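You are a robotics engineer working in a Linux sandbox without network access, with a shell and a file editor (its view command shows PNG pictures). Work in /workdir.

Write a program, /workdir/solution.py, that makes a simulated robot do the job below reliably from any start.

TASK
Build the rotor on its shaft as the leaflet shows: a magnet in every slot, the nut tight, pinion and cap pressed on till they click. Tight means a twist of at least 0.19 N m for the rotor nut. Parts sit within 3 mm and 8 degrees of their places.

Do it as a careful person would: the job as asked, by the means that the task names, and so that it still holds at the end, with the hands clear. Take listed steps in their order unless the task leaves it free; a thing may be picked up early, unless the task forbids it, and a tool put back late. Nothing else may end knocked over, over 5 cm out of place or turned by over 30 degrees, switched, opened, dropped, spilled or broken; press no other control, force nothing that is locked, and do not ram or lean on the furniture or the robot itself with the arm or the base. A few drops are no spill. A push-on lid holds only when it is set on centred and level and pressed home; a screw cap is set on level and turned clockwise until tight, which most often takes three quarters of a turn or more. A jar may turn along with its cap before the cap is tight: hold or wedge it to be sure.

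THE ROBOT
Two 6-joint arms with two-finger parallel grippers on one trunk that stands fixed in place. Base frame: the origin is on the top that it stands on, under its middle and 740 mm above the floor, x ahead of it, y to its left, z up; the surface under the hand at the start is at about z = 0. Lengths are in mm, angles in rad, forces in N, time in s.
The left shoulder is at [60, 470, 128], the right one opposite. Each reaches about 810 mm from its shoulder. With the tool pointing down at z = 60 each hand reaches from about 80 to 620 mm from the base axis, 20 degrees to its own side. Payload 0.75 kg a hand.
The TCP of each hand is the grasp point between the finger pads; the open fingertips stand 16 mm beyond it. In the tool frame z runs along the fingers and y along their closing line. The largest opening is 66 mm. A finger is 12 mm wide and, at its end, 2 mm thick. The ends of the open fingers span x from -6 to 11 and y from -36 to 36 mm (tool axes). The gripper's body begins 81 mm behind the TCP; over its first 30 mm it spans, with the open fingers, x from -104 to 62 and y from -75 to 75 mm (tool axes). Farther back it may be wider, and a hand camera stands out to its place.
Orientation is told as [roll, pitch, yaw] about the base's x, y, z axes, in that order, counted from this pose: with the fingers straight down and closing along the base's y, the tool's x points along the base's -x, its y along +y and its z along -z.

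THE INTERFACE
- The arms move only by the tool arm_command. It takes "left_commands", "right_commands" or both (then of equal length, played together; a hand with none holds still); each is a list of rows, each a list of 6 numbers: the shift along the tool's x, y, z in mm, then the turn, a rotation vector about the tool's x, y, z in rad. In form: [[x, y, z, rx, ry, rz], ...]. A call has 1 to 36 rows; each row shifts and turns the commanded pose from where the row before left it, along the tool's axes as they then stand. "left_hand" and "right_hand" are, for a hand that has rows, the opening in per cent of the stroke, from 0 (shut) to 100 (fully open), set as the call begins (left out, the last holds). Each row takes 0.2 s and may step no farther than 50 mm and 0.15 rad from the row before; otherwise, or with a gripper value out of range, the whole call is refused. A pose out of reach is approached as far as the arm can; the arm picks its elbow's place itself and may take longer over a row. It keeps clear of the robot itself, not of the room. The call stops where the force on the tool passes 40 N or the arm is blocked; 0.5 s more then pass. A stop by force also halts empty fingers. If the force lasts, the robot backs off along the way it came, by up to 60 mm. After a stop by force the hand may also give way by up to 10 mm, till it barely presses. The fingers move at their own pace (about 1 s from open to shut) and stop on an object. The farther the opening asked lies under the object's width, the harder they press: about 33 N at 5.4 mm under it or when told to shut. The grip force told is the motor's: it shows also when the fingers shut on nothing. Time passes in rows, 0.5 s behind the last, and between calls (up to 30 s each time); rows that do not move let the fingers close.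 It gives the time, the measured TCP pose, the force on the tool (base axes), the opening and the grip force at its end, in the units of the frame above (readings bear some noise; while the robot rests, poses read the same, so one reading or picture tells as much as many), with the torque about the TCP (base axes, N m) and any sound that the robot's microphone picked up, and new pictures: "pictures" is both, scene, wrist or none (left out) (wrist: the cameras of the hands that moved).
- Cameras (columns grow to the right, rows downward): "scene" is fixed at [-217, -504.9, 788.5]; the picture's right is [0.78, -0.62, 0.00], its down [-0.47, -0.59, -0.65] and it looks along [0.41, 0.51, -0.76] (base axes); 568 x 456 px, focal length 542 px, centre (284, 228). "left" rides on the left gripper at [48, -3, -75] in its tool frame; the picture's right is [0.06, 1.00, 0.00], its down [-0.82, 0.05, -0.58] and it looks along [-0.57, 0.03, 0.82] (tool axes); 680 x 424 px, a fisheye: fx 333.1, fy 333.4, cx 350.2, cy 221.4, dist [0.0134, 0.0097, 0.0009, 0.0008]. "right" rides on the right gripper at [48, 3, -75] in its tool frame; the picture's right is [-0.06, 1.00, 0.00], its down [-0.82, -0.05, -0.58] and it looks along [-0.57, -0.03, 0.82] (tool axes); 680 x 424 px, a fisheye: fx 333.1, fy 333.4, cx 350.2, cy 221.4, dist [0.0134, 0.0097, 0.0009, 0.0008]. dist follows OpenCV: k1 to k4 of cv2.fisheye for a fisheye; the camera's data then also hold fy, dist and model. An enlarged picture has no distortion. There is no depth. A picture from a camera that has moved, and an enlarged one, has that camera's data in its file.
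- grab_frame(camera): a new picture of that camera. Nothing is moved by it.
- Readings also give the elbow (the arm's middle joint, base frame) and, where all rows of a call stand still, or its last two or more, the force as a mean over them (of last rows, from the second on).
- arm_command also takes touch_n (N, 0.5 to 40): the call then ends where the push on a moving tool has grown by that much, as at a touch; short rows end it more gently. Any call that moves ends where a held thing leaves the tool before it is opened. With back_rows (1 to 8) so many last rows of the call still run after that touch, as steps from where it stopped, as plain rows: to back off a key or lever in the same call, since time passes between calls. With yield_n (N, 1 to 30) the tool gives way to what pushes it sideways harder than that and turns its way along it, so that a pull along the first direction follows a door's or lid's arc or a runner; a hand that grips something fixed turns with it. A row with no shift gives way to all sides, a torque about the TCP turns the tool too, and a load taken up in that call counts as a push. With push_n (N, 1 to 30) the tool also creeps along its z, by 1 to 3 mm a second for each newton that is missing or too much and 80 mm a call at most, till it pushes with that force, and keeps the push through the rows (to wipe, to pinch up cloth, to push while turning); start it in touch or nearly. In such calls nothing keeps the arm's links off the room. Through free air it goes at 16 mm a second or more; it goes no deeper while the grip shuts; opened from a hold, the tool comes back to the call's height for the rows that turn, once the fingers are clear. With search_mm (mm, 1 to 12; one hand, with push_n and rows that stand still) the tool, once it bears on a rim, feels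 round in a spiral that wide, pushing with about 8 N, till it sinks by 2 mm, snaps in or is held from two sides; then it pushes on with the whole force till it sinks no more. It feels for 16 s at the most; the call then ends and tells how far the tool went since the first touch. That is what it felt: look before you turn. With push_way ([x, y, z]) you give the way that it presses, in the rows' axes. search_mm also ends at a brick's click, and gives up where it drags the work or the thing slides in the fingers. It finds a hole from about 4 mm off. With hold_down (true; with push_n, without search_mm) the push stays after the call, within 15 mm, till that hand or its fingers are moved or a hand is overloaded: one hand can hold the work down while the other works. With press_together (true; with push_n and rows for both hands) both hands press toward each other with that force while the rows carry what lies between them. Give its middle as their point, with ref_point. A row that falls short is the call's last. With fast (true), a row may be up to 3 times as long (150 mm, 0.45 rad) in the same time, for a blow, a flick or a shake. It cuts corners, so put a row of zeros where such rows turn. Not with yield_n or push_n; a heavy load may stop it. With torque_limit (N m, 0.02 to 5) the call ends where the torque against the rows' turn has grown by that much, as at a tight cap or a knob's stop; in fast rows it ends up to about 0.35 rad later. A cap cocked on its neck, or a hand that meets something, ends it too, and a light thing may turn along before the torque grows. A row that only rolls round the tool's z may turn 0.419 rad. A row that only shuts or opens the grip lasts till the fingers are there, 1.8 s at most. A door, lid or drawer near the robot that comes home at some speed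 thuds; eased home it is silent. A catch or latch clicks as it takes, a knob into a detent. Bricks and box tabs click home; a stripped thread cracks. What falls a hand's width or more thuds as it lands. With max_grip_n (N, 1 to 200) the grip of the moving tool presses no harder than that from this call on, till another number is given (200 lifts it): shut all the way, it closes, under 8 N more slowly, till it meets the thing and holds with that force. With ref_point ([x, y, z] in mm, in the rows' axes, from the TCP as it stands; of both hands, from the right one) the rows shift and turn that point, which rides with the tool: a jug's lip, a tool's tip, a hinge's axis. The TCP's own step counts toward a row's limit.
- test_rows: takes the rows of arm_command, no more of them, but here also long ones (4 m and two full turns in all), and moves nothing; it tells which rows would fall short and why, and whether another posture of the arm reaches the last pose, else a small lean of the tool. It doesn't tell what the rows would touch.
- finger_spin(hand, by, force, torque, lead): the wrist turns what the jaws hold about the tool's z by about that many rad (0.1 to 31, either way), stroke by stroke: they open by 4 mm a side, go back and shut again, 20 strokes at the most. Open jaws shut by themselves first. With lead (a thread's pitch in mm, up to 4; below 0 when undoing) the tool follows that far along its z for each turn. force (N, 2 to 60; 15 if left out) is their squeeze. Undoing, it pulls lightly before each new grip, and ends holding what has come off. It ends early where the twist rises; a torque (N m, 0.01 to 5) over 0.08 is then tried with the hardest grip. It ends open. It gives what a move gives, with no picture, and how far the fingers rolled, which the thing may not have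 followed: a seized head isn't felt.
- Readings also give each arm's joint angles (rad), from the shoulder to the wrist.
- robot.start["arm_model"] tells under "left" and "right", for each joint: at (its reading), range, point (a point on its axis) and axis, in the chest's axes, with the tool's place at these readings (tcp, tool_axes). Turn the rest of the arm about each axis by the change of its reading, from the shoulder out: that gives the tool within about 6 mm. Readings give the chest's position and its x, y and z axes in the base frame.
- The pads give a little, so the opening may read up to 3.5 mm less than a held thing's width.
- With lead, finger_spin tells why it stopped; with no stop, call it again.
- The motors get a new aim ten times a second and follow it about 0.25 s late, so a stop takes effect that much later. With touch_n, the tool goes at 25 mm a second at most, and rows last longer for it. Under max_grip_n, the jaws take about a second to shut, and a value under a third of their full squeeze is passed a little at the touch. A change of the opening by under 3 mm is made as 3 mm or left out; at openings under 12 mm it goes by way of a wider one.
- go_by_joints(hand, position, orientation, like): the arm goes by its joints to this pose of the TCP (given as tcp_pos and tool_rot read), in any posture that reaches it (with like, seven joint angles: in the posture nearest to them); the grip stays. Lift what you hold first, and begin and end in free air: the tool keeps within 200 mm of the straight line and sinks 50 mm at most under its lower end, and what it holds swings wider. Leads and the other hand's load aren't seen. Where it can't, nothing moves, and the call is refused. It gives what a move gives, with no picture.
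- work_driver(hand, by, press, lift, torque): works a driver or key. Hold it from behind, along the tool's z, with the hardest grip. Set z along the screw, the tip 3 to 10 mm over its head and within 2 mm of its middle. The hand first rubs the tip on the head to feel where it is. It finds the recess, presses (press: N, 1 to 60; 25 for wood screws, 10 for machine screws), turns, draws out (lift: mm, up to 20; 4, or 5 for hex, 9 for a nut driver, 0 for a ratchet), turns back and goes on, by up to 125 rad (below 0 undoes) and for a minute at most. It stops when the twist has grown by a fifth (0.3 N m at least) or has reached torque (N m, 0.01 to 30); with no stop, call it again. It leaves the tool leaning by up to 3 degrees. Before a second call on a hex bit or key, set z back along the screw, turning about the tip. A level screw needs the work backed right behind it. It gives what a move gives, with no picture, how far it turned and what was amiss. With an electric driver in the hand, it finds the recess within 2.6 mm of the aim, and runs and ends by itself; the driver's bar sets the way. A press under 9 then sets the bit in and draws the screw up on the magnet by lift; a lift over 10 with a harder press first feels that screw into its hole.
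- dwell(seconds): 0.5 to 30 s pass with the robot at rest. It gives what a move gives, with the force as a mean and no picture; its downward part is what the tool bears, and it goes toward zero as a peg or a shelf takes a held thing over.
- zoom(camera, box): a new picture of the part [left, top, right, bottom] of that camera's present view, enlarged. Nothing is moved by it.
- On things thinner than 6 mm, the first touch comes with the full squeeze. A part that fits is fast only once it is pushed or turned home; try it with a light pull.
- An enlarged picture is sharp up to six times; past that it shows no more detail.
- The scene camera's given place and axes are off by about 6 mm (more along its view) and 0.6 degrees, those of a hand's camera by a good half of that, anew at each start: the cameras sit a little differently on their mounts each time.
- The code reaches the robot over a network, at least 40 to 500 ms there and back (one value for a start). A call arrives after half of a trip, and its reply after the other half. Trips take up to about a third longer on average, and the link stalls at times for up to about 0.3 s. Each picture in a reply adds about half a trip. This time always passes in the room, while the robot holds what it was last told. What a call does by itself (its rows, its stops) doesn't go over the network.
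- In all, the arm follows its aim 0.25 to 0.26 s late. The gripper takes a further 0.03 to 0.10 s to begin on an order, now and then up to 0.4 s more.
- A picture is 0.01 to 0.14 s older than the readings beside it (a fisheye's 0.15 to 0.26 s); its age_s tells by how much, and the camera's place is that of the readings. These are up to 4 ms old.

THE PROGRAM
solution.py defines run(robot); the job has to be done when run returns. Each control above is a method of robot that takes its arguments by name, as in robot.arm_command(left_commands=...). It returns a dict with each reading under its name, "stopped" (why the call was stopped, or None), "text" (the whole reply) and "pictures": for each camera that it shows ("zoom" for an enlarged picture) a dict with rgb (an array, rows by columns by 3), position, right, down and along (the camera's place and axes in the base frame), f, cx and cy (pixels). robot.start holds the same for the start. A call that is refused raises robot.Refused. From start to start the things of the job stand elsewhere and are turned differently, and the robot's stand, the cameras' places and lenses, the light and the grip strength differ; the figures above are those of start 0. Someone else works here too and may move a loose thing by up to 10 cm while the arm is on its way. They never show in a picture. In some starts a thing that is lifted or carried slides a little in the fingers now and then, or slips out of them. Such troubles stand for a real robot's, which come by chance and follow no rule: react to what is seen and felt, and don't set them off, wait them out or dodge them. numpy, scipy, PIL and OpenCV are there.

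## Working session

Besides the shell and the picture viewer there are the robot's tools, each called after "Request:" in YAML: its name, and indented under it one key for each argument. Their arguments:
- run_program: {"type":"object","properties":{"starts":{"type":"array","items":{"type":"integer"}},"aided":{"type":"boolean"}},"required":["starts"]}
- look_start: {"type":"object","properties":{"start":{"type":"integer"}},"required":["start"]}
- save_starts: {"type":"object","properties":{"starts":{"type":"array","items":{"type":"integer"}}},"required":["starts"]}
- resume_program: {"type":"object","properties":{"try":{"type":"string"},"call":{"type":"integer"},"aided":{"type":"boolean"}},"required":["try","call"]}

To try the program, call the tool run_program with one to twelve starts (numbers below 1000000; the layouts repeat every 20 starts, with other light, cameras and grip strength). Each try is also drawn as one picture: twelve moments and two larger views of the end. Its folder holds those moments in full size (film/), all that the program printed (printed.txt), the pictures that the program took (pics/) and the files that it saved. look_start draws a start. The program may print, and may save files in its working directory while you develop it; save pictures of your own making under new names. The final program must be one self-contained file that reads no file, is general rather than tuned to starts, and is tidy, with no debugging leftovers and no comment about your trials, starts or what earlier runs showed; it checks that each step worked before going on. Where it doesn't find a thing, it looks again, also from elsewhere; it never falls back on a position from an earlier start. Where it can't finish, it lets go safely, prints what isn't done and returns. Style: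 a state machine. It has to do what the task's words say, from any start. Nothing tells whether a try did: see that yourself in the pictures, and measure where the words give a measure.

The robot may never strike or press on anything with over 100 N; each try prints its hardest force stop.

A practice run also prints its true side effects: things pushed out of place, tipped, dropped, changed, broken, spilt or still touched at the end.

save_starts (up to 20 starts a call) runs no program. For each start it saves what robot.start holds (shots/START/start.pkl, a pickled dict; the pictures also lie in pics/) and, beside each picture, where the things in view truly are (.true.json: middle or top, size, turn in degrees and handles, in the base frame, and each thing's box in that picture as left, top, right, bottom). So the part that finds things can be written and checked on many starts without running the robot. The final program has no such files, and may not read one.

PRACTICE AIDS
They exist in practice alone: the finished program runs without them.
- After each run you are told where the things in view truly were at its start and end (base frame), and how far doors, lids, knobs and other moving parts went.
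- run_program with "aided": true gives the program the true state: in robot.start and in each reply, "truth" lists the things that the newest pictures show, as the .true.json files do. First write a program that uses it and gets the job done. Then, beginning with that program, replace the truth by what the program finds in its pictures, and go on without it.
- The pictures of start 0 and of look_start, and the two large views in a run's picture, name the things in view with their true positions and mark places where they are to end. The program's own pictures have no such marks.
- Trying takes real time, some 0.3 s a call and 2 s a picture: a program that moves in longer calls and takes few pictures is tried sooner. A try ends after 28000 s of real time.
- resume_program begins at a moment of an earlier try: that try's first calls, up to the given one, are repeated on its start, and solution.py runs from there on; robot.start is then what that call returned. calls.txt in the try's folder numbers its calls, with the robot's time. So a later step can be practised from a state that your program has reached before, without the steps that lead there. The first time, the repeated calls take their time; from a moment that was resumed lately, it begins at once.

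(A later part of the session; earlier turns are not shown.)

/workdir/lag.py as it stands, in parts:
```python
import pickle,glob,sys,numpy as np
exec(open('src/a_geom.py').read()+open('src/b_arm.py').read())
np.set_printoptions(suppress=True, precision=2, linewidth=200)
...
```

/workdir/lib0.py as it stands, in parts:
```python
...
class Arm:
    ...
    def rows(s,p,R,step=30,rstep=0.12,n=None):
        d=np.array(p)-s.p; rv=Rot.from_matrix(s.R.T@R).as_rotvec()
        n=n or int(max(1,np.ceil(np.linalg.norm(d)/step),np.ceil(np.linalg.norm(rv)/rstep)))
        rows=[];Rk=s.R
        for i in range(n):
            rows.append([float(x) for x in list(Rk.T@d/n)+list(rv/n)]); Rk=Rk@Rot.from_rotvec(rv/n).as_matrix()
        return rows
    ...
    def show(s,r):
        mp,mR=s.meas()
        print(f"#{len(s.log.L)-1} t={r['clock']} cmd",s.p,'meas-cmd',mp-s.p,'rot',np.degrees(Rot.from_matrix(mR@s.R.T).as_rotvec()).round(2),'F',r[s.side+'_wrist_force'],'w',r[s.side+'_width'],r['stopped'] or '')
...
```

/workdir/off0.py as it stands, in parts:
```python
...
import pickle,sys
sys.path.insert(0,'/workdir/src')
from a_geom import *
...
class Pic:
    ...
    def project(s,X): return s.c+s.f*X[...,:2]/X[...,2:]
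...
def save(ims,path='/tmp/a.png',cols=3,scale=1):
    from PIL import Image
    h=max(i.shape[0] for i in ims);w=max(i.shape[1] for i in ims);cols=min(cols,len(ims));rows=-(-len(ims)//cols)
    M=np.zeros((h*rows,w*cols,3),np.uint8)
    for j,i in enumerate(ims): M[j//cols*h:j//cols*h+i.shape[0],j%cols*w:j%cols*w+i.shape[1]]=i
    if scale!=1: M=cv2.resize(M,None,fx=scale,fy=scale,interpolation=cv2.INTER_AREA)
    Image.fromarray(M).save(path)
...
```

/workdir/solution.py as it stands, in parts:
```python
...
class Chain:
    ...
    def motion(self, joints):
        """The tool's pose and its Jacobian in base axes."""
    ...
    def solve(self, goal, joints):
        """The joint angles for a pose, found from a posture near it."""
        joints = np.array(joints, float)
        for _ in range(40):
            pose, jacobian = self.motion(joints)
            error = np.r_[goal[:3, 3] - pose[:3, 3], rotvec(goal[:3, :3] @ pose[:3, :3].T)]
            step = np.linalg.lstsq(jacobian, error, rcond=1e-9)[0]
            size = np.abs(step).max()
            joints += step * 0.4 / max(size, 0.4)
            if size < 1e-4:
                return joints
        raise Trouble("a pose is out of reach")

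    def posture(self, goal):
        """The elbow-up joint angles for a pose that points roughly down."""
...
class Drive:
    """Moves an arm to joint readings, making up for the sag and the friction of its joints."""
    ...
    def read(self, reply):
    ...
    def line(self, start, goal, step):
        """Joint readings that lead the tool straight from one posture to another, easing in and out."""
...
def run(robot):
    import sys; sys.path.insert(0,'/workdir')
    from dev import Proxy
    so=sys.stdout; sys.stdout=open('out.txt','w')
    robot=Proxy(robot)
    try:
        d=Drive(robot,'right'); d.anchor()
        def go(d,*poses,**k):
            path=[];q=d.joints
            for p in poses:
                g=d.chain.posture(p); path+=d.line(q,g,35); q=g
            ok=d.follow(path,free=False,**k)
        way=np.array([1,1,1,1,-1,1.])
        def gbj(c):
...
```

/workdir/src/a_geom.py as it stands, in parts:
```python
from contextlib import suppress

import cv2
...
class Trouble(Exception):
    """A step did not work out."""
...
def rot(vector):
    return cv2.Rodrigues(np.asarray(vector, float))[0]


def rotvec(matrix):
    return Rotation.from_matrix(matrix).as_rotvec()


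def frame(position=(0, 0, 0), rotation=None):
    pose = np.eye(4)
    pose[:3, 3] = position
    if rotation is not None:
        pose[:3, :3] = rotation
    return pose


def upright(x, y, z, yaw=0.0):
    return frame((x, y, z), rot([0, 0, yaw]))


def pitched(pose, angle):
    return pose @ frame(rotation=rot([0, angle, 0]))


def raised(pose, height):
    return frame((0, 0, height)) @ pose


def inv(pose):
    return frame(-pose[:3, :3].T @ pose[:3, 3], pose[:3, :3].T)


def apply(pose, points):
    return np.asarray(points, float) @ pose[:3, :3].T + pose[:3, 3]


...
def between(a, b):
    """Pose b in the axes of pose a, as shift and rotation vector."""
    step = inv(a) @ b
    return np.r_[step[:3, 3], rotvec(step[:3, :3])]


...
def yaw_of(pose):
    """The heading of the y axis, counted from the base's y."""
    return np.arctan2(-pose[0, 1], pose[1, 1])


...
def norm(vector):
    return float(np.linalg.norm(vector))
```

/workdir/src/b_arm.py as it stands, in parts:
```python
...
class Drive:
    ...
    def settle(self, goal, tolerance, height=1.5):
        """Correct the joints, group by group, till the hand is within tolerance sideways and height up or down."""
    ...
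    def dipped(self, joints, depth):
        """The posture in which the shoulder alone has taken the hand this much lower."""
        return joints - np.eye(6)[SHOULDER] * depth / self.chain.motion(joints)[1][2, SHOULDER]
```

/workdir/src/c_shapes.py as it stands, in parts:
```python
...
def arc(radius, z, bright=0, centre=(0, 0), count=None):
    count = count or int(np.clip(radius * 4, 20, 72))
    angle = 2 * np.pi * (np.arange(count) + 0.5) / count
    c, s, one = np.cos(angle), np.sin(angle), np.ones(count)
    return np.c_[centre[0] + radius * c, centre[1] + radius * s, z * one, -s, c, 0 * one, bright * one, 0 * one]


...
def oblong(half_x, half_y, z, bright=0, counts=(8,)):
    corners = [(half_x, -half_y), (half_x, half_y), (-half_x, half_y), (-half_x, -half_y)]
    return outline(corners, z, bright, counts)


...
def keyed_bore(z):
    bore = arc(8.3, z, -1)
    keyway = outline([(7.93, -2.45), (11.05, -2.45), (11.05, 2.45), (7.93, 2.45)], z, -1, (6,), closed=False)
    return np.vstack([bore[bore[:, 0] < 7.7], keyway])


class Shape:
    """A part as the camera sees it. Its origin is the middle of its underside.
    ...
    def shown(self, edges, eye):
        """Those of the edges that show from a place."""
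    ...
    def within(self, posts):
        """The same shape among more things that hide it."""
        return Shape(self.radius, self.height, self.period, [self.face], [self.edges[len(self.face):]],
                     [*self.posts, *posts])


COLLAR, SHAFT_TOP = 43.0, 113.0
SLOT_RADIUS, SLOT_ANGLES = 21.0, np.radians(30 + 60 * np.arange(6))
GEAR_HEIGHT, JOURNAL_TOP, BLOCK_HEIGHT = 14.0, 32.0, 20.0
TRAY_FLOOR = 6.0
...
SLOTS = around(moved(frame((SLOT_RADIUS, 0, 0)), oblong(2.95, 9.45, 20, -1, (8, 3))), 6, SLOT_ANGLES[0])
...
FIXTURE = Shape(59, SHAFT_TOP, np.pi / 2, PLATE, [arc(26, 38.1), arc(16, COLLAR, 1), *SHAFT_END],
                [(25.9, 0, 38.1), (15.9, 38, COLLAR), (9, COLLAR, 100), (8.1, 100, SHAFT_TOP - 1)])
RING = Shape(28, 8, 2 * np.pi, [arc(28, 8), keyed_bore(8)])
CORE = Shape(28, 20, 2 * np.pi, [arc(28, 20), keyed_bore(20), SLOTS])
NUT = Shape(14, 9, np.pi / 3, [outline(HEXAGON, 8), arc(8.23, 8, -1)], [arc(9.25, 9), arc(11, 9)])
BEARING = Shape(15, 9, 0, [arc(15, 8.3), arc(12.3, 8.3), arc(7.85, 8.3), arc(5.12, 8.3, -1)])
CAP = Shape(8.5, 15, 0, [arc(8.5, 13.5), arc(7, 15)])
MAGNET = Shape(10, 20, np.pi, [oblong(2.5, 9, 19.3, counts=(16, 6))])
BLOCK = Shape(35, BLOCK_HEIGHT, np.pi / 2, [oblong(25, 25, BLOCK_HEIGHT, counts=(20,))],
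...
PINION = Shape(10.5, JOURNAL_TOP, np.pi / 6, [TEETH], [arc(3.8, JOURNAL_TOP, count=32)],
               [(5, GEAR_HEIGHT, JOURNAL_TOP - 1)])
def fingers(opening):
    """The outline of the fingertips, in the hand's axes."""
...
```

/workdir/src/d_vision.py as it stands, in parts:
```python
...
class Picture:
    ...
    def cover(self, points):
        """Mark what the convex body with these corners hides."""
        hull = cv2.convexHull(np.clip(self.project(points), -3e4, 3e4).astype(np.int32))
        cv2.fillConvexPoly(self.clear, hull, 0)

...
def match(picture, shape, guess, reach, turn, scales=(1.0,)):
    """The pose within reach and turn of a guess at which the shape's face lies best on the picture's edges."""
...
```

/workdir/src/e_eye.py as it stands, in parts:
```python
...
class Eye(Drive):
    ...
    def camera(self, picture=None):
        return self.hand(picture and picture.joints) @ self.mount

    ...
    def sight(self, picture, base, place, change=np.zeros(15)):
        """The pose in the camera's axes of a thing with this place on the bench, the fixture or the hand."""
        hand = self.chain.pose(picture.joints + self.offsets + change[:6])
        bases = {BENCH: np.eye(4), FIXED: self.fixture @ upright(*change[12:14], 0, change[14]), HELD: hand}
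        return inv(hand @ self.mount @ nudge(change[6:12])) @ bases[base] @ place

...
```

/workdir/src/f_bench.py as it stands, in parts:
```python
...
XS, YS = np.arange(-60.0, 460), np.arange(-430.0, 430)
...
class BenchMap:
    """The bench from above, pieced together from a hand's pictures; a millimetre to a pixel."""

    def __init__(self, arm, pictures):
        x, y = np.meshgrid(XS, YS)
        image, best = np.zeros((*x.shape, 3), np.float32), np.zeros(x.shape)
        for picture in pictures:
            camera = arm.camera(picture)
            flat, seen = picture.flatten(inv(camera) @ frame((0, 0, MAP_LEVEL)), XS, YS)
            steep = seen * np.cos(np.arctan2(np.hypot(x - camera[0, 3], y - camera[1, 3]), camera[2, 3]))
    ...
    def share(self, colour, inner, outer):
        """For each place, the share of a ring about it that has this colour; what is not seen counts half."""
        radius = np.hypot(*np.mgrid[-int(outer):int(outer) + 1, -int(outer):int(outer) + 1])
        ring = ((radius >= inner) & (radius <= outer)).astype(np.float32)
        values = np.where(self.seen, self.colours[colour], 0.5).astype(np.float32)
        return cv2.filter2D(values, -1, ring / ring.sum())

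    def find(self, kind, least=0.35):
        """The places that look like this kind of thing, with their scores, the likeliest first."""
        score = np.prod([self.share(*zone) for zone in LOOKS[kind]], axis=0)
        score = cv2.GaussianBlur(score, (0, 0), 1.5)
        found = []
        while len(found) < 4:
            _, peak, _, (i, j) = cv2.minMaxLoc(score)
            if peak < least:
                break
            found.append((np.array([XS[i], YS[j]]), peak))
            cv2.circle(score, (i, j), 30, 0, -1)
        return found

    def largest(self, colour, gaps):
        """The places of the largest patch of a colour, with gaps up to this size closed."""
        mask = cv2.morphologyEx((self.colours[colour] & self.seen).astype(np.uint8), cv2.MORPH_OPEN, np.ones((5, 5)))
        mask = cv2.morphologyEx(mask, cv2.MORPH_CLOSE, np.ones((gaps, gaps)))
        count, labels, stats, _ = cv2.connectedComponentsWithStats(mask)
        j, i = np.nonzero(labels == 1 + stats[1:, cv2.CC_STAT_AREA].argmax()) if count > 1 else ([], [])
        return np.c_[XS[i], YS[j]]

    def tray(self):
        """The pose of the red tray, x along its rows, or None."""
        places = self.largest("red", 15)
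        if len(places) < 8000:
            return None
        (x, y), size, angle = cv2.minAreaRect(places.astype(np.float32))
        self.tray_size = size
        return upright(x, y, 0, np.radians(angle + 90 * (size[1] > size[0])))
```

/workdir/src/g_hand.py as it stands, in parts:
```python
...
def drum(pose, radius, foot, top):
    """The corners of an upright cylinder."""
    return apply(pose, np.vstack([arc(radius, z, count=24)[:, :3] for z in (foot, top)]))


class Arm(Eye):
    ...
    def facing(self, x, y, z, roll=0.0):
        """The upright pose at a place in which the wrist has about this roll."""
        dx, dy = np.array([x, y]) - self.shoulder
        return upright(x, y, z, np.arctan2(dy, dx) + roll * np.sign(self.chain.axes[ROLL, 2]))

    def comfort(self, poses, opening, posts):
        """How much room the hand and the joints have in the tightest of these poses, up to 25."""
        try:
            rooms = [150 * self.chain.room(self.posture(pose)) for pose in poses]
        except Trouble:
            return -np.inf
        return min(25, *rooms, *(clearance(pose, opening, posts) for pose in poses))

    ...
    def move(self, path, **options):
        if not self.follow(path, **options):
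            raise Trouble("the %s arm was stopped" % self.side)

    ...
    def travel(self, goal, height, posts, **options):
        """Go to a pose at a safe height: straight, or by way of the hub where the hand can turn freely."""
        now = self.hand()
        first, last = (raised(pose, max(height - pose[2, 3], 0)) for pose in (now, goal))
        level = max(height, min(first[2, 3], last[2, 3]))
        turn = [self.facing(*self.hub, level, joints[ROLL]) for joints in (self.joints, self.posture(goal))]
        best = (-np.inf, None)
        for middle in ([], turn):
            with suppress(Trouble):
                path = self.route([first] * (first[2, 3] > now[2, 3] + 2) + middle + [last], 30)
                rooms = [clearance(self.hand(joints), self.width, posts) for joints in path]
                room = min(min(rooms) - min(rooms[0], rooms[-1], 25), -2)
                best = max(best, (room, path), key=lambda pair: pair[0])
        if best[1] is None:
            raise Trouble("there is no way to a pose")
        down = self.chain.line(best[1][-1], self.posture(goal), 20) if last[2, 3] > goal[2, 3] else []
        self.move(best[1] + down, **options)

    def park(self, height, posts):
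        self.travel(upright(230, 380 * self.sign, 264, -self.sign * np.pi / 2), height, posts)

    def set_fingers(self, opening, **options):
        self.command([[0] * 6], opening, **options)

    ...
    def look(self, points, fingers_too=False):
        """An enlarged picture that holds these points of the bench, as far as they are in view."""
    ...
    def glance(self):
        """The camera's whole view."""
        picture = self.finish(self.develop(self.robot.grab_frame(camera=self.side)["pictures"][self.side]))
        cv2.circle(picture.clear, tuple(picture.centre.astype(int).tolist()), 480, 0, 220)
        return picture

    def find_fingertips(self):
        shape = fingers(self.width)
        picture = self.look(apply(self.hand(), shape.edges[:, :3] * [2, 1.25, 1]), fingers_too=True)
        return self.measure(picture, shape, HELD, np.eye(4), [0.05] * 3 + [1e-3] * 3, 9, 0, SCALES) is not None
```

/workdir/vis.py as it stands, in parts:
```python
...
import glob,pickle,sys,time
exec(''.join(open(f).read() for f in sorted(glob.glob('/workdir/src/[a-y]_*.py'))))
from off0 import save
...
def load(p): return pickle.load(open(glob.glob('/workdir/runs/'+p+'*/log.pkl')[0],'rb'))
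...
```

View /tmp/a.png

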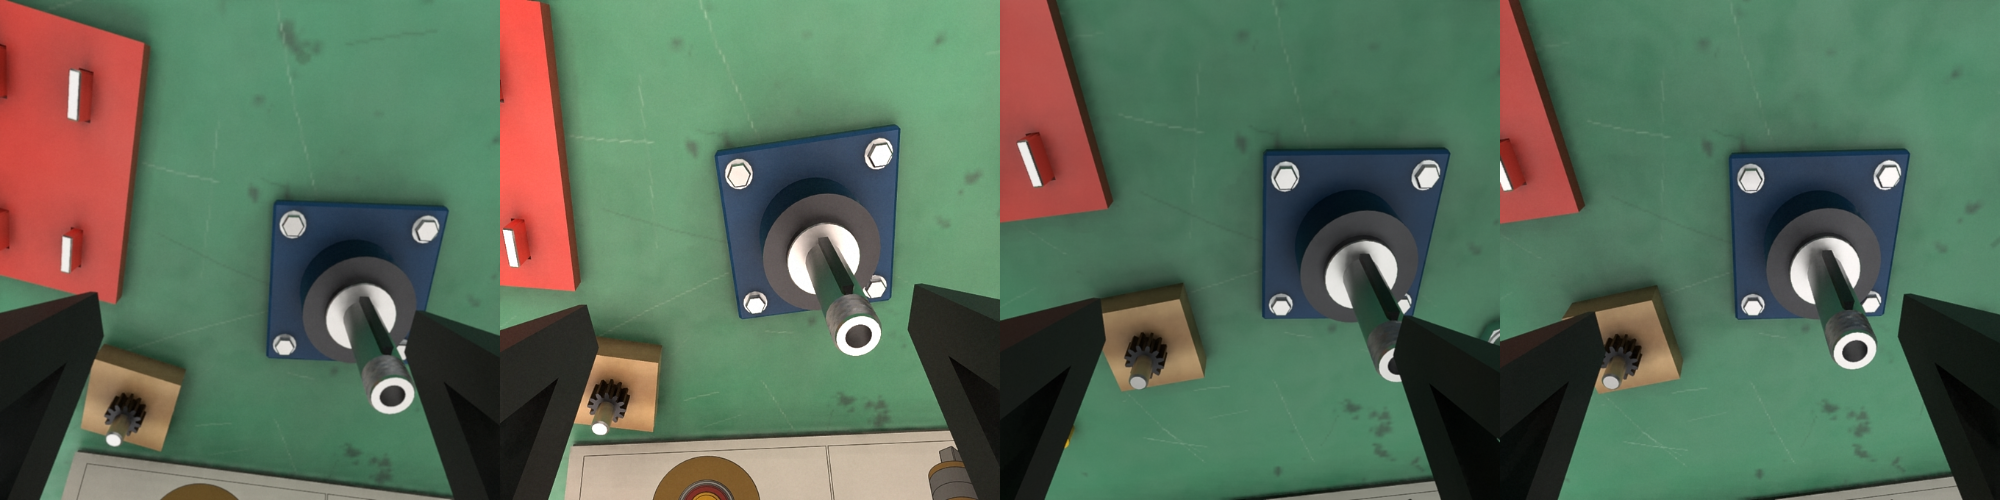

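```bash
cd /workdir && python3 - <<'E'
p='src/f_bench.py'; s=open(p).read()
s=s.replace('''        score = cv2.GaussianBlur(score, (0, 0), 1.5)
        found = []
        while len(found) < 4:
            _, peak, _, (i, j) = cv2.minMaxLoc(score)
            if peak < least:
                break
            found.append((np.array([XS[i], YS[j]]), peak))
            cv2.circle(score, (i, j), 30, 0, -1)
        return found
''','''        score = cv2.GaussianBlur(score, (0, 0), 1.5) * self.seen
        x, y = np.meshgrid(XS, YS)
        for spot, radius in skip:
            score[np.hypot(x - spot[0], y - spot[1]) < radius] = 0
        found = []
        while len(found) < 4 and score.max() > least:
            at = np.unravel_index(score.argmax(), score.shape)
            found.append((np.array([x[at], y[at]]), score[at]))
            score[np.hypot(x - x[at], y - y[at]) < 40] = 0
        return found
''')
s=s.replace('''    def find(self, kind, least=0.35):
        """The places that look like this kind of thing, with their scores, the likeliest first."""''','''    def find(self, kind, skip, least=0.3):
        """The places that look like this kind of thing, with their scores, but for circles to skip."""''')
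s=s.replace("        self.tray_size = size\n","")
s=s.replace("what is not seen counts half","what is not seen counts a little").replace("self.colours[colour], 0.5)","self.colours[colour], 0.25)")
open(p,'w').write(s)
p='src/c_shapes.py'; s=open(p).read()
s=s.replace("[oblong(2.5, 9, 19.3, counts=(16, 6))])","[oblong(2.5, 9, 19.3, 1, (16, 6))])")
open(p,'w').write(s)
p='src/a_geom.py'; s=open(p).read()
s=s.replace("from contextlib import suppress\n","from collections import namedtuple\nfrom contextlib import suppress\n",1)
open(p,'w').write(s)
E
cat > src/h_job.py <<'E'


# ---------------------------------------------------------------- the job

# grip: the part's pose in the hand; turn: the angle between equally good grips; fits: the same for its seat;
# rest: the height at which it is laid out; stub: how far it reaches below its origin; weight in N.
Part = namedtuple("Part", "shape width opening grip turn fits rest stub weight")
FREE = np.pi / 12
PARTS = {
    "ring": Part(RING, 56, 66, upright(-3, 0, -1.5), FREE, 2 * np.pi, 0, 0, 1.4),
    "core": Part(CORE, 56, 66, upright(-3, 0, -6), FREE, 2 * np.pi, 0, 0, 2.4),
    "magnet": Part(MAGNET, 18, 28, upright(-2.5, 0, -13), np.pi, np.pi, TRAY_FLOOR, 0, 0),
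    "nut": Part(NUT, 24, 40, upright(0, 0, -1.5), np.pi / 3, FREE, 0, 0, 0),
    "pinion": Part(PINION, 20.6, 36, upright(-3, 0, -3, np.pi / 12), np.pi / 6, FREE, BLOCK_HEIGHT, 16, 0),
    "bearing": Part(BEARING, 30, 44, pitched(np.eye(4), 0.25) @ upright(-3, 0, -2.5), FREE, FREE, 0, 0, 0),
    "cap": Part(CAP, 17, 32, upright(-3, 0, -6), FREE, FREE, 0, 0, 0),
}

# seat: the height at which the part ends; mouth: the height at which it begins to enter.
Step = namedtuple("Step", "kind seat mouth slot", defaults=[None])
PINION_TOP = SHAFT_TOP + JOURNAL_TOP
STEPS = [Step("ring", COLLAR, SHAFT_TOP),
         Step("core", 51, SHAFT_TOP), *(Step("magnet", 51, 71, slot) for slot in range(6)),
         Step("core", 71, SHAFT_TOP), *(Step("magnet", 71, 91, slot) for slot in range(6)),
         Step("ring", 91, SHAFT_TOP), Step("nut", 99, SHAFT_TOP), Step("pinion", SHAFT_TOP, SHAFT_TOP),
         Step("bearing", SHAFT_TOP + GEAR_HEIGHT, PINION_TOP), Step("cap", PINION_TOP - 9, PINION_TOP)]

Spot = namedtuple("Spot", "kind side place score")
POCKETS = [upright(x, y, TRAY_FLOOR) for y in (33, -33) for x in range(-90, 91, 36)]
POLE = [(0, 0, 25, 999), (0, 0, 45, 60)]
LOOK_HEIGHT, HOVER = 62.0, 6.0
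IN_HAND = [1.5, 0.4, 1.5, 0.02, 0.06, 0.06]


def turns(angle):
    return [upright(0, 0, 0, yaw) for yaw in np.arange(0, 2 * np.pi - 0.01, angle)]


class Job:
    """The state machine. Each state is a method that gives the name of the next."""

    def __init__(self, robot):
        self.robot = robot
        self.arms = {side: Arm(robot, side) for side in ("left", "right")}
        self.arm = None
        self.done = 0
        self.spots, self.leaflet = [], {}
        self.spot = self.held = self.core = self.fit = None

    def run(self, state="prepare"):
        while state:
            state = getattr(self, state)()

    # ------------------------------------------------------------ what is known

    @property
    def step(self):
        return STEPS[self.done]

    @property
    def part(self):
        return PARTS[self.step.kind]

    def top(self):
        """The height of the rotor as it stands."""
        return max([SHAFT_TOP] + [step.seat + PARTS[step.kind].shape.height for step in STEPS[:self.done]])

    def safe_height(self):
        """The height of the fingertips at which they and their load pass over everything."""
        return self.top() + 18 + (0 if self.held is None else self.part.stub - self.held[2, 3])

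    def posts(self, but=None):
        """What stands in the way of the arm at work, as upright posts, but for what stands at a place."""
        arm = self.arm
        x, y = arm.fixture[:2, 3]
        posts = [*POLE, (*arm.shoulder, 75, 999), (*arm.shoulder, 110, 25),
                 (x, y, 55, 7), (x, y, 28, 99), (x, y, 14, self.top()), *self.leaflet.get(arm.side, [])]
        for spot in self.spots:
            shape = PARTS[spot.kind].shape
            if spot.side == arm.side and spot.score > 0.6 and (but is None or norm(spot.place[:2, 3] - but) > 25):
                posts.append((*spot.place[:2, 3], shape.radius, spot.place[2, 3] + shape.height))
        return np.array(posts, float)

    def rotor(self):
        """The fixture's shape, as far as the parts on it leave it in view."""
        fitted = [(PARTS[step.kind].shape, step.seat) for step in STEPS[:self.done] if step.slot is None]
        shape = FIXTURE.within([(shape.radius + 1, seat, seat + shape.height) for shape, seat in fitted])
        return shape

    def seat(self):
        """Where the part in work is to end, in the arm's frame."""
        step = self.step
        if step.slot is None:
            return self.arm.fixture @ upright(0, 0, step.seat)
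        return self.arm.fixture @ self.core @ upright(0, 0, 0, SLOT_ANGLES[step.slot]) @ upright(SLOT_RADIUS, 0, 0)

    def hand_over_seat(self, height, fit, held, aside=0.0):
        """The hand's pose that has the part's lowest point at this height over the mouth of its seat."""
        step = self.step
        hand = raised(self.seat() @ fit, step.mouth + self.part.stub + height - step.seat) @ inv(held)
        return frame(rot([0, 0, yaw_of(hand)]) @ [aside, 0, 0]) @ hand

    def best_fit(self, held):
        """The turn of the part on its seat that leaves the arm the most room, and that room."""
        arm, part, posts = self.arm, self.part, np.array(POLE, float)
        aside = 0 if self.step.kind == "magnet" else part.shape.radius + 8
        options = []
        for fit in turns(part.fits):
            poses = [self.hand_over_seat(HOVER + 8, fit, held, way) for way in (0, aside)]
            room = arm.comfort(poses, part.width, posts)
            if self.step.kind == "magnet":
                room -= 22 * (apply(inv(poses[0]), arm.fixture[:3, 3])[0] < 0)
            elif room > -np.inf:
                room -= abs(arm.posture(poses[0])[ROLL])
            options.append((room, fit))
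        return max(options, key=lambda option: option[0])

    def best_grip(self, place, keyed):
        """The hand's pose for taking the part at a place that leaves the arm the most room."""
        arm, part, posts = self.arm, self.part, self.posts(place[:2, 3])
        options = []
        for turn in turns(part.turn):
            hand = place @ turn @ inv(part.grip)
            room = arm.comfort([hand, raised(hand, LOOK_HEIGHT - hand[2, 3])], part.opening, posts)
            if room > -np.inf:
                room = min(room, self.best_fit(inv(hand) @ place)[0] + 5) if keyed else room
                options.append((room - 2 * abs(arm.posture(hand)[ROLL] - arm.joints[ROLL]), hand))
        room, hand = max(options, key=lambda option: option[0], default=(-np.inf, None))
        if room == -np.inf:
            raise Trouble("the %s is out of reach" % self.step.kind)
        return hand

    # ------------------------------------------------------------ helpers

    def use(self, side):
        """Put one arm to work, with the other out of its way."""
        if self.arm not in (None, self.arms[side]):
            self.arm.park(self.safe_height(), self.posts())
        self.arm = self.arms[side]
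        return self.arm

    def travel(self, goal, **options):
        self.arm.travel(goal, self.safe_height(), self.posts(), **options)

    def look_at_fixture(self, reach=4.0):
        arm = self.arm
        picture = arm.look(drum(arm.fixture, 62, 0, 0).tolist() + drum(arm.fixture, 20, 99, self.top()).tolist())
        self.mask_load(picture)
        seen = arm.measure(picture, self.rotor(), FIXED, np.eye(4), EXACT, reach, 0.1 * (reach > 10),
                           SCALES if reach > 10 else (1.0,), 0.5)
        return picture, seen is not None

    def mask_load(self, picture):
        if self.held is not None:
            shape, pose = self.part.shape, inv(self.arm.mount) @ self.held
            if self.step.kind == "magnet":
                picture.cover(apply(pose, [(x, y, z) for x in (-4, 4) for y in (-10, 10) for z in (-1, 21)]))
            else:
                picture.cover(drum(pose, shape.radius + 2, -1 - self.part.stub, shape.height + 1))

    def look_at_load(self):
        """Measure how the part sits in the fingers."""
        arm, part = self.arm, self.part
        if abs(arm.width - part.width) > 4:
            raise Trouble("the %s is not in the fingers" % self.step.kind)
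        picture = arm.look(drum(arm.hand() @ self.held, part.shape.radius + 6, -part.stub, part.shape.height))
        held = arm.measure(picture, part.shape, HELD, self.held, IN_HAND, 5, 0.15)
        if held is None:
            raise Trouble("the %s does not show in the fingers" % self.step.kind)
        self.held = held

    def look_at_core(self, filled):
        """Measure the top core, of which so many slots are filled."""
        arm = self.arm
        picture = arm.look(drum(arm.fixture @ self.core, 34, 20, 20))
        self.mask_load(picture)
        shape = Shape(28, 20, 0, [arc(28, 20), SLOTS[len(SLOTS) // 6 * filled:]], [keyed_bore(20)],
                      [(9, 0, SHAFT_TOP - self.core[2, 3])])
        core = arm.measure(picture, shape, FIXED, self.core, [0.2, 0.2, 0.1, 0.002, 0.002, 0.03], 4, 0)
        if core is None:
            raise Trouble("the core does not show on the shaft")
        self.core = upright(*core[:2, 3], self.core[2, 3], yaw_of(core))
        return picture

    def calibrate(self, bench):
        """Find the fixture, and learn the arm's offsets by looking at it from three sides."""
        arm = self.arm
        for spot, _ in bench.find("fixture", [(arm.shoulder, 130), ((0, 0), 80)], 0.25):
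            toward = (spot - arm.shoulder) / norm(spot - arm.shoulder)
            arm.fixture = upright(*spot, 0, np.pi)
            self.travel(arm.facing(*(spot - 50 * toward), 160))
            picture = arm.look(drum(arm.fixture, 85, 0, 60))
            found, _ = match(picture, FIXTURE, arm.sight(picture, FIXED, np.eye(4)), 25, 1, SCALES)
            found = arm.camera(picture) @ found
            arm.fixture = upright(*found[:2, 3], 0, yaw_of(found))
            if arm.measure(picture, FIXTURE, FIXED, np.eye(4), EXACT, 15, 0.1, SCALES, 0.5) is not None:
                break
        else:
            raise Trouble("the fixture is not to be found")
        for roll in (1.9, -1.9, 0):
            self.travel(arm.facing(*(arm.fixture[:2, 3] - 15 * toward), SHAFT_TOP + 25, roll))
            self.look_at_fixture(15)

    def scan(self):
        """Pictures of the arm's side of the bench."""
        arm, pictures = self.arm, []
        for y, pitch in ((310, 0.25), (200, 0.25), (90, 0.25), (90, 0)):
            self.travel(pitched(upright(170, y * arm.sign, 224, -arm.sign * np.pi / 2), pitch))
            pictures.append(arm.glance())
        return pictures

    def chart(self, pictures):
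        """Note what the pictures of the arm at work show on the bench."""
        arm = self.arm
        bench = BenchMap(arm, pictures)
        skip = [(arm.shoulder, 120), ((0, 0), 60), (arm.fixture[:2, 3], 55), ((200, -600 * arm.sign), 540)]
        self.spots = [spot for spot in self.spots if spot.side != arm.side]
        for kind in ("ring", "core", "nut", "pinion", "bearing", "cap"):
            for place, score in bench.find("block" if kind == "pinion" else kind, skip):
                self.spots.append(Spot(kind, arm.side, upright(*place, PARTS[kind].rest), score))
        tray = bench.tray()
        if tray is not None and tray[1, 3] * arm.sign > 0:
            self.spots += [Spot("magnet", arm.side, tray @ pocket, 1.0) for pocket in POCKETS]
        pale = bench.largest("pale", 25)
        self.leaflet[arm.side] = [(x, y, 8, 135) for x, y in np.unique(np.round(pale / 16) * 16, axis=0)]

    # ------------------------------------------------------------ states

    def prepare(self):
        for arm in self.arms.values():
            arm.go(upright(230, 380 * arm.sign, 264, -arm.sign * np.pi / 2), opening=66)
        for side in ("right", "left"):
            arm = self.use(side)
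            if not arm.find_fingertips():
                raise Trouble("the fingertips do not show")
            pictures = self.scan()
            self.calibrate(BenchMap(arm, pictures))
            self.chart(pictures)
        return "choose"

    def choose(self):
        if self.done == len(STEPS):
            return "finish"
        spots = [spot for spot in self.spots if spot.kind == self.step.kind]
        if not spots:
            raise Trouble("no %s is in sight" % self.step.kind)
        self.spot = max(spots, key=lambda spot: spot.score + 0.1 * np.sign(spot.place[1, 3]) * self.arms[spot.side].sign)
        self.spots = [spot for spot in self.spots if spot is not self.spot]
        self.use(self.spot.side)
        if self.step.slot == 0:
            self.core = upright(0, 0, self.step.seat)
        return "find"

    def find(self):
        """Look at the part from above, till the hand stands as it will take it."""
        arm, part, place = self.arm, self.part, self.spot.place
        hand = self.best_grip(place, False)
        self.travel(raised(hand, LOOK_HEIGHT - hand[2, 3]), opening=part.opening)
        reach, turn = (12, 0.15) if self.step.kind == "magnet" else (18, np.pi)
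        for _ in range(3):
            picture = arm.look(drum(place, part.shape.radius + reach, 0, part.shape.height))
            place = arm.measure(picture, part.shape, BENCH, place, [reach, reach, 0.2, 0.002, 0.002, 0.2],
                                reach, turn, SCALES[1:4])
            if place is None:
                return "choose"
            place = upright(*place[:2, 3], part.rest, yaw_of(place))
            hand = self.best_grip(place, part.fits > np.pi)
            hover = raised(hand, LOOK_HEIGHT - hand[2, 3])
            step = between(arm.hand(), hover)
            if norm(step[:2]) < 10 and norm(step[3:]) < 0.35:
                break
            if norm(step[3:]) < 0.6:
                arm.go(hover)
            else:
                self.travel(hover)
            reach, turn = 6, 0.1
        self.spot = self.spot._replace(place=place)
        self.spots = [spot for spot in self.spots if spot.side != arm.side or norm(spot.place[:2, 3] - place[:2, 3]) > 20]
        return "pick"

    def pick(self):
        arm, part, place = self.arm, self.part, self.spot.place
        hand = self.best_grip(place, part.fits > np.pi)
        arm.go(raised(hand, part.shape.height + part.grip[2, 3] + 8), hand, step=12)
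        arm.settle(arm.posture(hand), 0.7, 1.0)
        arm.set_fingers(0)
        if abs(arm.width - part.width) > 4:
            raise Trouble("the fingers missed the %s" % self.step.kind)
        self.held = inv(arm.hand()) @ place
        self.held[1, 3] = 0
        arm.weight = part.weight
        arm.go(raised(arm.hand(), 25), step=8)
        self.look_at_load()
        return "carry"

    def carry(self):
        """Bring the part next to its seat and look at both."""
        self.fit = self.best_fit(self.held)[1]
        if self.step.kind == "magnet":
            self.travel(self.hand_over_seat(HOVER + 2, self.fit, self.held))
            self.look_at_core(self.step.slot)
        else:
            self.travel(self.hand_over_seat(HOVER + 8, self.fit, self.held, self.part.shape.radius + 8))
            if not self.look_at_fixture()[1]:
                raise Trouble("the shaft does not show")
        self.look_at_load()
        return "enter"

    def enter(self):
        """Line the part up over its seat and dip it in."""
        arm = self.arm
        for _ in range(3):
            mouth = arm.posture(self.hand_over_seat(0, self.fit, self.held))
            hover = arm.dipped(mouth, -HOVER)
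            if norm(arm.hand(hover)[:3, 3] - arm.hand()[:3, 3]) > 4:
                arm.move(arm.chain.line(arm.joints, hover, 10))
            arm.settle(hover, 0.25)
            if self.step.kind == "magnet":
                self.look_at_core(self.step.slot)
            else:
                self.look_at_fixture()
            goal = self.hand_over_seat(0, self.fit, self.held)
            self.miss = arm.hand(arm.dipped(arm.joints, arm.hand()[2, 3] - goal[2, 3]))[:2, 3] - goal[:2, 3]
            if norm(self.miss) < 0.5:
                break
        start = arm.joints
        depth = arm.hand()[2, 3] - goal[2, 3] + 5
        arm.move([arm.dipped(start, depth * share) for share in (0.3, 0.6, 0.8, 1)], free=False)
        self.sunk = goal[2, 3] - arm.hand()[2, 3]
        if self.sunk < 2.5:
            raise Trouble("the %s does not enter" % self.step.kind)
        return "lower"

    def lower(self):
        arm, step = self.arm, self.step
        seated = self.hand_over_seat(step.seat - step.mouth, self.fit, self.held)
        if step.kind == "magnet":
            seated = raised(seated, step.mouth + 2 - seated[2, 3])
        arm.go(seated, step=6, free=False)
        self.short = arm.hand()[2, 3] - seated[2, 3]
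        if self.short > 3:
            raise Trouble("the %s sticks" % step.kind)
        return "release"

    def release(self):
        arm = self.arm
        arm.set_fingers(self.part.opening)
        self.held, arm.weight = None, 0.0
        return "inspect"

    def inspect(self):
        arm, step, part = self.arm, self.step, self.part
        hand = arm.hand()
        arm.go(raised(hand, 22), step=10)
        seat = inv(arm.fixture) @ self.seat()
        picture = arm.look(drum(self.seat(), part.shape.radius + 8, part.shape.height, part.shape.height))
        shape = part.shape.within([(9, 0, SHAFT_TOP - step.seat)] if step.slot is None else [])
        place = arm.measure(picture, shape, FIXED, seat, [0.3, 0.3, 2, 0.01, 0.01, 0.04], 3, 0)
        self.check = None if place is None else between(seat, place)
        self.done += 1
        return "choose"

    def finish(self):
        self.arm.park(self.safe_height(), self.posts())


def run(robot):
    Job(robot).run()
E
cat > devrun.py <<'E'
# dev-only harness: logs, overlays, checkpoints
import sys,os,pickle,json,time,glob,traceback,io,re
import numpy as np,cv2
import prog as P
np.set_printoptions(suppress=True, precision=2, linewidth=200)
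CFG=json.load(open('/workdir/cfg.json'))
class Proxy:
    def __init__(s,robot): s._r=robot; s.start=robot.start; s.Refused=robot.Refused; s.n=0; s.L=[]; s.clock=0
    def __getattr__(s,name):
        if name.startswith('_'): raise AttributeError(name)
        f=getattr(s._r,name)
        def g(**k):
            try: r=f(**k)
            except s.Refused as e: log('REFUSED',name,str(e)[:300]); raise
            s.n+=1; s.clock=r.get('clock',s.clock)
            s.L.append((s.n,name,k,{a:b for a,b in r.items() if a!='pictures'}))
            extra=[l for l in r['text'].split('\n') if not re.match(r'(clock|left_|right_|chest |(left|right) joints allow)',l) and l.strip()]
            if name not in('zoom','grab_frame') and (extra or r['stopped']): log('  TEXT',name,r['stopped'],' | '.join(extra)[:500])
            return r
        return g
R=None;OUT=None
def log(*a): print('%4d %6.1f'%(R.n,R.clock),*a,file=OUT,flush=True)
def overlay(pic,shape,pose,text):
    im=pic.rgb.copy(); im[pic.clear==0]=(im[pic.clear==0]*0.8+[30,0,0]).astype(np.uint8)
    e=shape.shown(shape.edges,P.inv(pose)[:3,3])
    for u in pic.project(P.apply(pose,e[:,:3])):
        if np.abs(u).max()<3000: cv2.circle(im,tuple(np.round(u*16).astype(int).tolist()),26,(255,0,255),-1,cv2.LINE_AA,4)
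    cv2.putText(im,text,(5,28),0,0.85,(0,0,0),5); cv2.putText(im,text,(5,28),0,0.85,(255,255,255),2)
    return im
class Pk(pickle.Pickler):
    def persistent_id(s,o): return 'robot' if o is R else None
class Up(pickle.Unpickler):
    def persistent_load(s,i): return R
def patch():
    os.makedirs('m',exist_ok=True); os.makedirs('ck',exist_ok=True)
    m0=P.Eye.measure; F0=P.Fit; last=[]; cnt=[0]
    def Fit(*a): f=F0(*a); last[:]=[f,a[3]]; return f
    P.Fit=Fit
    def measure(s,pic,shape,base,place,own,*a,**k):
        h0=s.hand(); fx=s.fixture.copy(); state={x:np.copy(getattr(s,x)) for x in('offsets','mount','fixture','doubt')}
        r=m0(s,pic,shape,base,place,own,*a,**k); f,cov=last; cnt[0]+=1
        sur=f.twist@np.linalg.solve(cov,f.twist); d=P.between(P.inv(fx)@h0,P.inv(s.fixture)@s.hand())
        name='%04d_%03d'%(R.n,cnt[0])
        log('  see',name[5:],s.side[0],base,'r%g'%shape.radius,'q%.2f v%.2f s%.0f'%(f.quality,f.seen,sur),'FAIL' if r is None else 'hand%s own%s'%(np.r_[d[:3],d[3:]*1e3].round(1),np.r_[(r-place)[:3,3],P.rotvec(r[:3,:3]@place[:3,:3].T)*1e3].round(1)))
        cv2.imwrite('m/%s.jpg'%name,overlay(pic,shape,f.pose,'%s q%.2f s%.0f'%(name,f.quality,sur))[...,::-1])
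        d={x:y for x,y in pic.__dict__.items() if x not in('smooth','rgb','clear')}
        pickle.dump(dict(pic=d,png=cv2.imencode('.png',pic.rgb)[1],clear=cv2.imencode('.png',pic.clear)[1],state=state,side=s.side,shape=shape,base=base,place=place,own=own,a=a,k=k,r=r,pose=f.pose,width=s.width,chain=s.chain),open('m/%s.pkl'%name,'wb'))
        return r
    P.Eye.measure=measure
    f0=P.Drive.follow
    def follow(s,path,*a,**k):
        j=s.joints; r=f0(s,path,*a,**k); e=s.joints-path[-1]
        if CFG.get('moves'): log('   mv',s.side[0],len(path),'way',np.sign(np.round(path[-1]-(path[-2] if len(path)>1 else j),4)).astype(int),'miss',(e*1e3).round().astype(int),(s.chain.motion(s.joints)[1]@e)[:3].round(1),'' if r else 'SHORT')
        R.L.append((R.n,'follow',dict(side=s.side,start=j,path=path,end=s.joints,sag=s.more_sag.copy(),play=s.more_play.copy(),weight=s.weight,free=k.get('free',True)),{}))
        return r
    P.Drive.follow=follow
    B0=P.BenchMap.__init__
    def binit(s,*a,**k): B0(s,*a,**k); cv2.imwrite('m/map%04d.jpg'%R.n,np.clip(s.image,0,255).astype(np.uint8)[...,::-1])
    P.BenchMap.__init__=binit
    T0=P.Trouble.__init__
    def tinit(s,*a):
        T0(s,*a)
        if 'out of reach' not in str(a): log('TROUBLE',*a)
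    P.Trouble.__init__=tinit
    for name in P.STATES:
        def wrap(name,f):
            def g(s):
                Pk(open('ck/%04d_%s_%d.pkl'%(R.n,name,s.done),'wb')).dump((name,s))
                if CFG.get('stop') and [name,s.done]==CFG['stop']: log('stop'); return None
                log(name.upper(),s.done,P.STEPS[s.done].kind if s.done<len(P.STEPS) else '')
                try: return f(s)
                finally:
                    for x in('miss','sunk','short','check','note'):
                        if x in s.__dict__: v=s.__dict__.pop(x); log('  =',x,np.round(v,3) if isinstance(v,(float,np.ndarray)) else v)
            return g
        setattr(P.Job,name,wrap(name,getattr(P.Job,name)))
def run(robot):
    global R,OUT
    R=Proxy(robot); OUT=open('out.txt','w'); patch()
    try:
        if CFG.get('resume'):
            f=CFG['resume']; R.n=int(os.path.basename(f)[:4]); state,job=Up(open('/workdir/'+f,'rb')).load()
            if CFG.get('exec'): exec(open('/workdir/'+CFG['exec']).read(),dict(P.__dict__,job=job,log=log,R=R))
            else: job.run(CFG.get('state') or state)
        else: P.Job(R).run()
    except Exception as e:
        log(traceback.format_exc()[-1200:]); print('crash',repr(e)[:100])
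    finally: pickle.dump(R.L,open('log.pkl','wb'))
E
cat > build.py <<'E'
# build.py final | build.py key=value ...   (dev)
import sys,glob,json,re
src=''.join(open(f).read() for f in sorted(glob.glob('/workdir/src/[a-y]_*.py')))
compile(src,'prog','exec')
if sys.argv[1:]==['final']: open('/workdir/solution.py','w').write(src); print(len(src.split('\n')),'lines')
else:
    states=re.findall(r'    def (\w+)\(self\):',src[src.index('- states'):])
    open('/workdir/prog.py','w').write(src+'\nSTATES=%r\n'%states)
    cfg={}
    for a in sys.argv[1:]:
        k,v=a.split('=')
        if k=='stop': v=[v.split(',')[0],int(v.split(',')[1])]
        if k=='resume': v=sorted(glob.glob(v))[0]; print(v)
        cfg[k]=v
    json.dump(cfg,open('/workdir/cfg.json','w'))
    open('/workdir/solution.py','w').write("import sys\nsys.path.insert(0,'/workdir')\nimport devrun\ndef run(robot): devrun.run(robot)\n")
E
cat > show.py <<'E'
# show.py RUNGLOB cols size n n n ... -> /tmp/a.png (measure overlays by number)
import sys,glob,cv2,numpy as np
from off0 import save
ims=[]
for run in sorted(glob.glob('/workdir/runs/'+sys.argv[1]+'*')):
  for n in sys.argv[4:]:
    for f in sorted(glob.glob(run+'/m/'+('map*' if n=='map' else '*_%03d'%int(n))+'.jpg')):
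        im=cv2.imread(f)[...,::-1]; s=int(sys.argv[3]); ims.append(cv2.resize(im,(s,s*im.shape[0]//im.shape[1]),interpolation=cv2.INTER_AREA))
save(ims,'/tmp/a.png',int(sys.argv[2]))
E
python3 build.py stop=choose,3 moves=1 && python3 -c "import prog; print(prog.STATES)"
```

```text
['prepare', 'choose', 'find', 'pick', 'carry', 'enter', 'lower', 'release', 'inspect', 'finish']
```

Request:
run_program:
  starts: [0]

```text
start 0: the program ran to its end; ended at 13 s after 5 calls; force stops 0; side effects: none; picture: runs/014_start0/film.png
truly, at the start (base frame, mm): brass end ring middle [183.0, 150.0, 4.0], turned -164.0 degrees; brass end ring middle [61.0, 237.0, 4.0], turned 163.0 degrees; slotted rotor core middle [183.0, 59.0, 10.0], turned 154.0 degrees; slotted rotor core middle [212.0, 240.0, 10.0], turned -141.0 degrees; rotor magnet middle [44.0, -91.0, 16.0], turned -92.0 degrees; rotor magnet middle [43.0, -127.0, 16.0], turned -92.0 degrees; rotor magnet middle [42.0, -163.0, 16.0], turned -92.0 degrees; rotor magnet middle [41.0, -199.0, 16.0], turned -92.0 degrees; rotor magnet middle [40.0, -235.0, 16.0], turned -92.0 degrees; rotor magnet middle [38.0, -271.0, 16.0], turned -92.0 degrees; rotor magnet middle [110.0, -93.0, 16.0], turned -92.0 degrees; rotor magnet middle [109.0, -129.0, 16.0], turned -92.0 degrees; rotor magnet middle [108.0, -165.0, 16.0], turned -92.0 degrees; rotor magnet middle [107.0, -201.0, 16.0], turned -92.0 degrees; rotor magnet middle [106.0, -237.0, 16.0], turned -92.0 degrees; rotor magnet middle [104.0, -273.0, 16.0], turned -92.0 degrees
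truly, at the end (base frame, mm): brass end ring middle [183.0, 150.0, 4.0], turned -164.0 degrees; brass end ring middle [61.0, 237.0, 4.0], turned 163.0 degrees; slotted rotor core middle [183.0, 59.0, 10.0], turned 154.0 degrees; slotted rotor core middle [212.0, 240.0, 10.0], turned -141.0 degrees; rotor magnet middle [44.0, -91.0, 16.0], turned -92.0 degrees; rotor magnet middle [43.0, -127.0, 16.0], turned -92.0 degrees; rotor magnet middle [42.0, -163.0, 16.0], turned -92.0 degrees; rotor magnet middle [41.0, -199.0, 16.0], turned -92.0 degrees; rotor magnet middle [40.0, -235.0, 16.0], turned -92.0 degrees; rotor magnet middle [38.0, -271.0, 16.0], turned -92.0 degrees; rotor magnet middle [110.0, -93.0, 16.0], turned -92.0 degrees; rotor magnet middle [109.0, -129.0, 16.0], turned -92.0 degrees; rotor magnet middle [108.0, -165.0, 16.0], turned -92.0 degrees; rotor magnet middle [107.0, -201.0, 16.0], turned -92.0 degrees; rotor magnet middle [106.0, -237.0, 16.0], turned -92.0 degrees; rotor magnet middle [104.0, -273.0, 16.0], turned -92.0 degrees
crash TypeError("can't multiply sequence by non-int of type 'numpy.bool'")
```

```bash
cd /workdir && sed -i 's/path = self.route(\[first\] \* (first\[2, 3\] > now\[2, 3\] + 2) + middle + \[last\], 30)/path = self.route(([first] if first[2, 3] > now[2, 3] + 2 else []) + middle + [last], 30)/' src/g_hand.py && cat runs/014_start0/out.txt | head -8 && python3 build.py stop=choose,3 moves=1
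```

```text
   0    0.0 PREPARE 0 ring
   2    6.5    mv l 20 way [-1 -1  1  0  1 -1] miss [-1 -2 -2 -1  2  3] [-0.2  0.5  1. ] 
   4   12.4    mv r 15 way [-1 -1  1 -1  1 -1] miss [ 1 -1 -4 -6  3  4] [ 0.3 -0.9  1.2] 
   5   12.4   see 001 r hand r10 q1.00 v1.00 s1 hand[-0.  0. -0. -0.  0. -0.] own[-0.  -0.  -0.   0.   0.1 -0. ]
   5   12.4 Traceback (most recent call last):
  File "/workdir/devrun.py", line 85, in run
    else: P.Job(R).run()
          ~~~~~~~~~~~~^^
```

Request:
run_program:
  starts: [0]

```text
start 0: the program ran to its end; ended at 100 s after 41 calls; force stops 0; side effects: none; picture: runs/015_start0/film.png
truly, at the start (base frame, mm): brass end ring middle [183.0, 150.0, 4.0], turned -164.0 degrees; brass end ring middle [61.0, 237.0, 4.0], turned 163.0 degrees; slotted rotor core middle [183.0, 59.0, 10.0], turned 154.0 degrees; slotted rotor core middle [212.0, 240.0, 10.0], turned -141.0 degrees; rotor magnet middle [44.0, -91.0, 16.0], turned -92.0 degrees; rotor magnet middle [43.0, -127.0, 16.0], turned -92.0 degrees; rotor magnet middle [42.0, -163.0, 16.0], turned -92.0 degrees; rotor magnet middle [41.0, -199.0, 16.0], turned -92.0 degrees; rotor magnet middle [40.0, -235.0, 16.0], turned -92.0 degrees; rotor magnet middle [38.0, -271.0, 16.0], turned -92.0 degrees; rotor magnet middle [110.0, -93.0, 16.0], turned -92.0 degrees; rotor magnet middle [109.0, -129.0, 16.0], turned -92.0 degrees; rotor magnet middle [108.0, -165.0, 16.0], turned -92.0 degrees; rotor magnet middle [107.0, -201.0, 16.0], turned -92.0 degrees; rotor magnet middle [106.0, -237.0, 16.0], turned -92.0 degrees; rotor magnet middle [104.0, -273.0, 16.0], turned -92.0 degrees
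truly, at the end (base frame, mm): brass end ring middle [183.0, 150.0, 4.0], turned -164.0 degrees; brass end ring middle [61.0, 237.0, 4.0], turned 163.0 degrees; slotted rotor core middle [183.0, 59.0, 10.0], turned 154.0 degrees; slotted rotor core middle [212.0, 240.0, 10.0], turned -141.0 degrees; rotor magnet middle [44.0, -91.0, 16.0], turned -92.0 degrees; rotor magnet middle [43.0, -127.0, 16.0], turned -92.0 degrees; rotor magnet middle [42.0, -163.0, 16.0], turned -92.0 degrees; rotor magnet middle [41.0, -199.0, 16.0], turned -92.0 degrees; rotor magnet middle [40.0, -235.0, 16.0], turned -92.0 degrees; rotor magnet middle [38.0, -271.0, 16.0], turned -92.0 degrees; rotor magnet middle [110.0, -93.0, 16.0], turned -92.0 degrees; rotor magnet middle [109.0, -129.0, 16.0], turned -92.0 degrees; rotor magnet middle [108.0, -165.0, 16.0], turned -92.0 degrees; rotor magnet middle [107.0, -201.0, 16.0], turned -92.0 degrees; rotor magnet middle [106.0, -237.0, 16.0], turned -92.0 degrees; rotor magnet middle [104.0, -273.0, 16.0], turned -92.0 degrees
crash PicklingError("Can't pickle <class 'prog.Fit'>: it's not the same object as prog.Fit")
```

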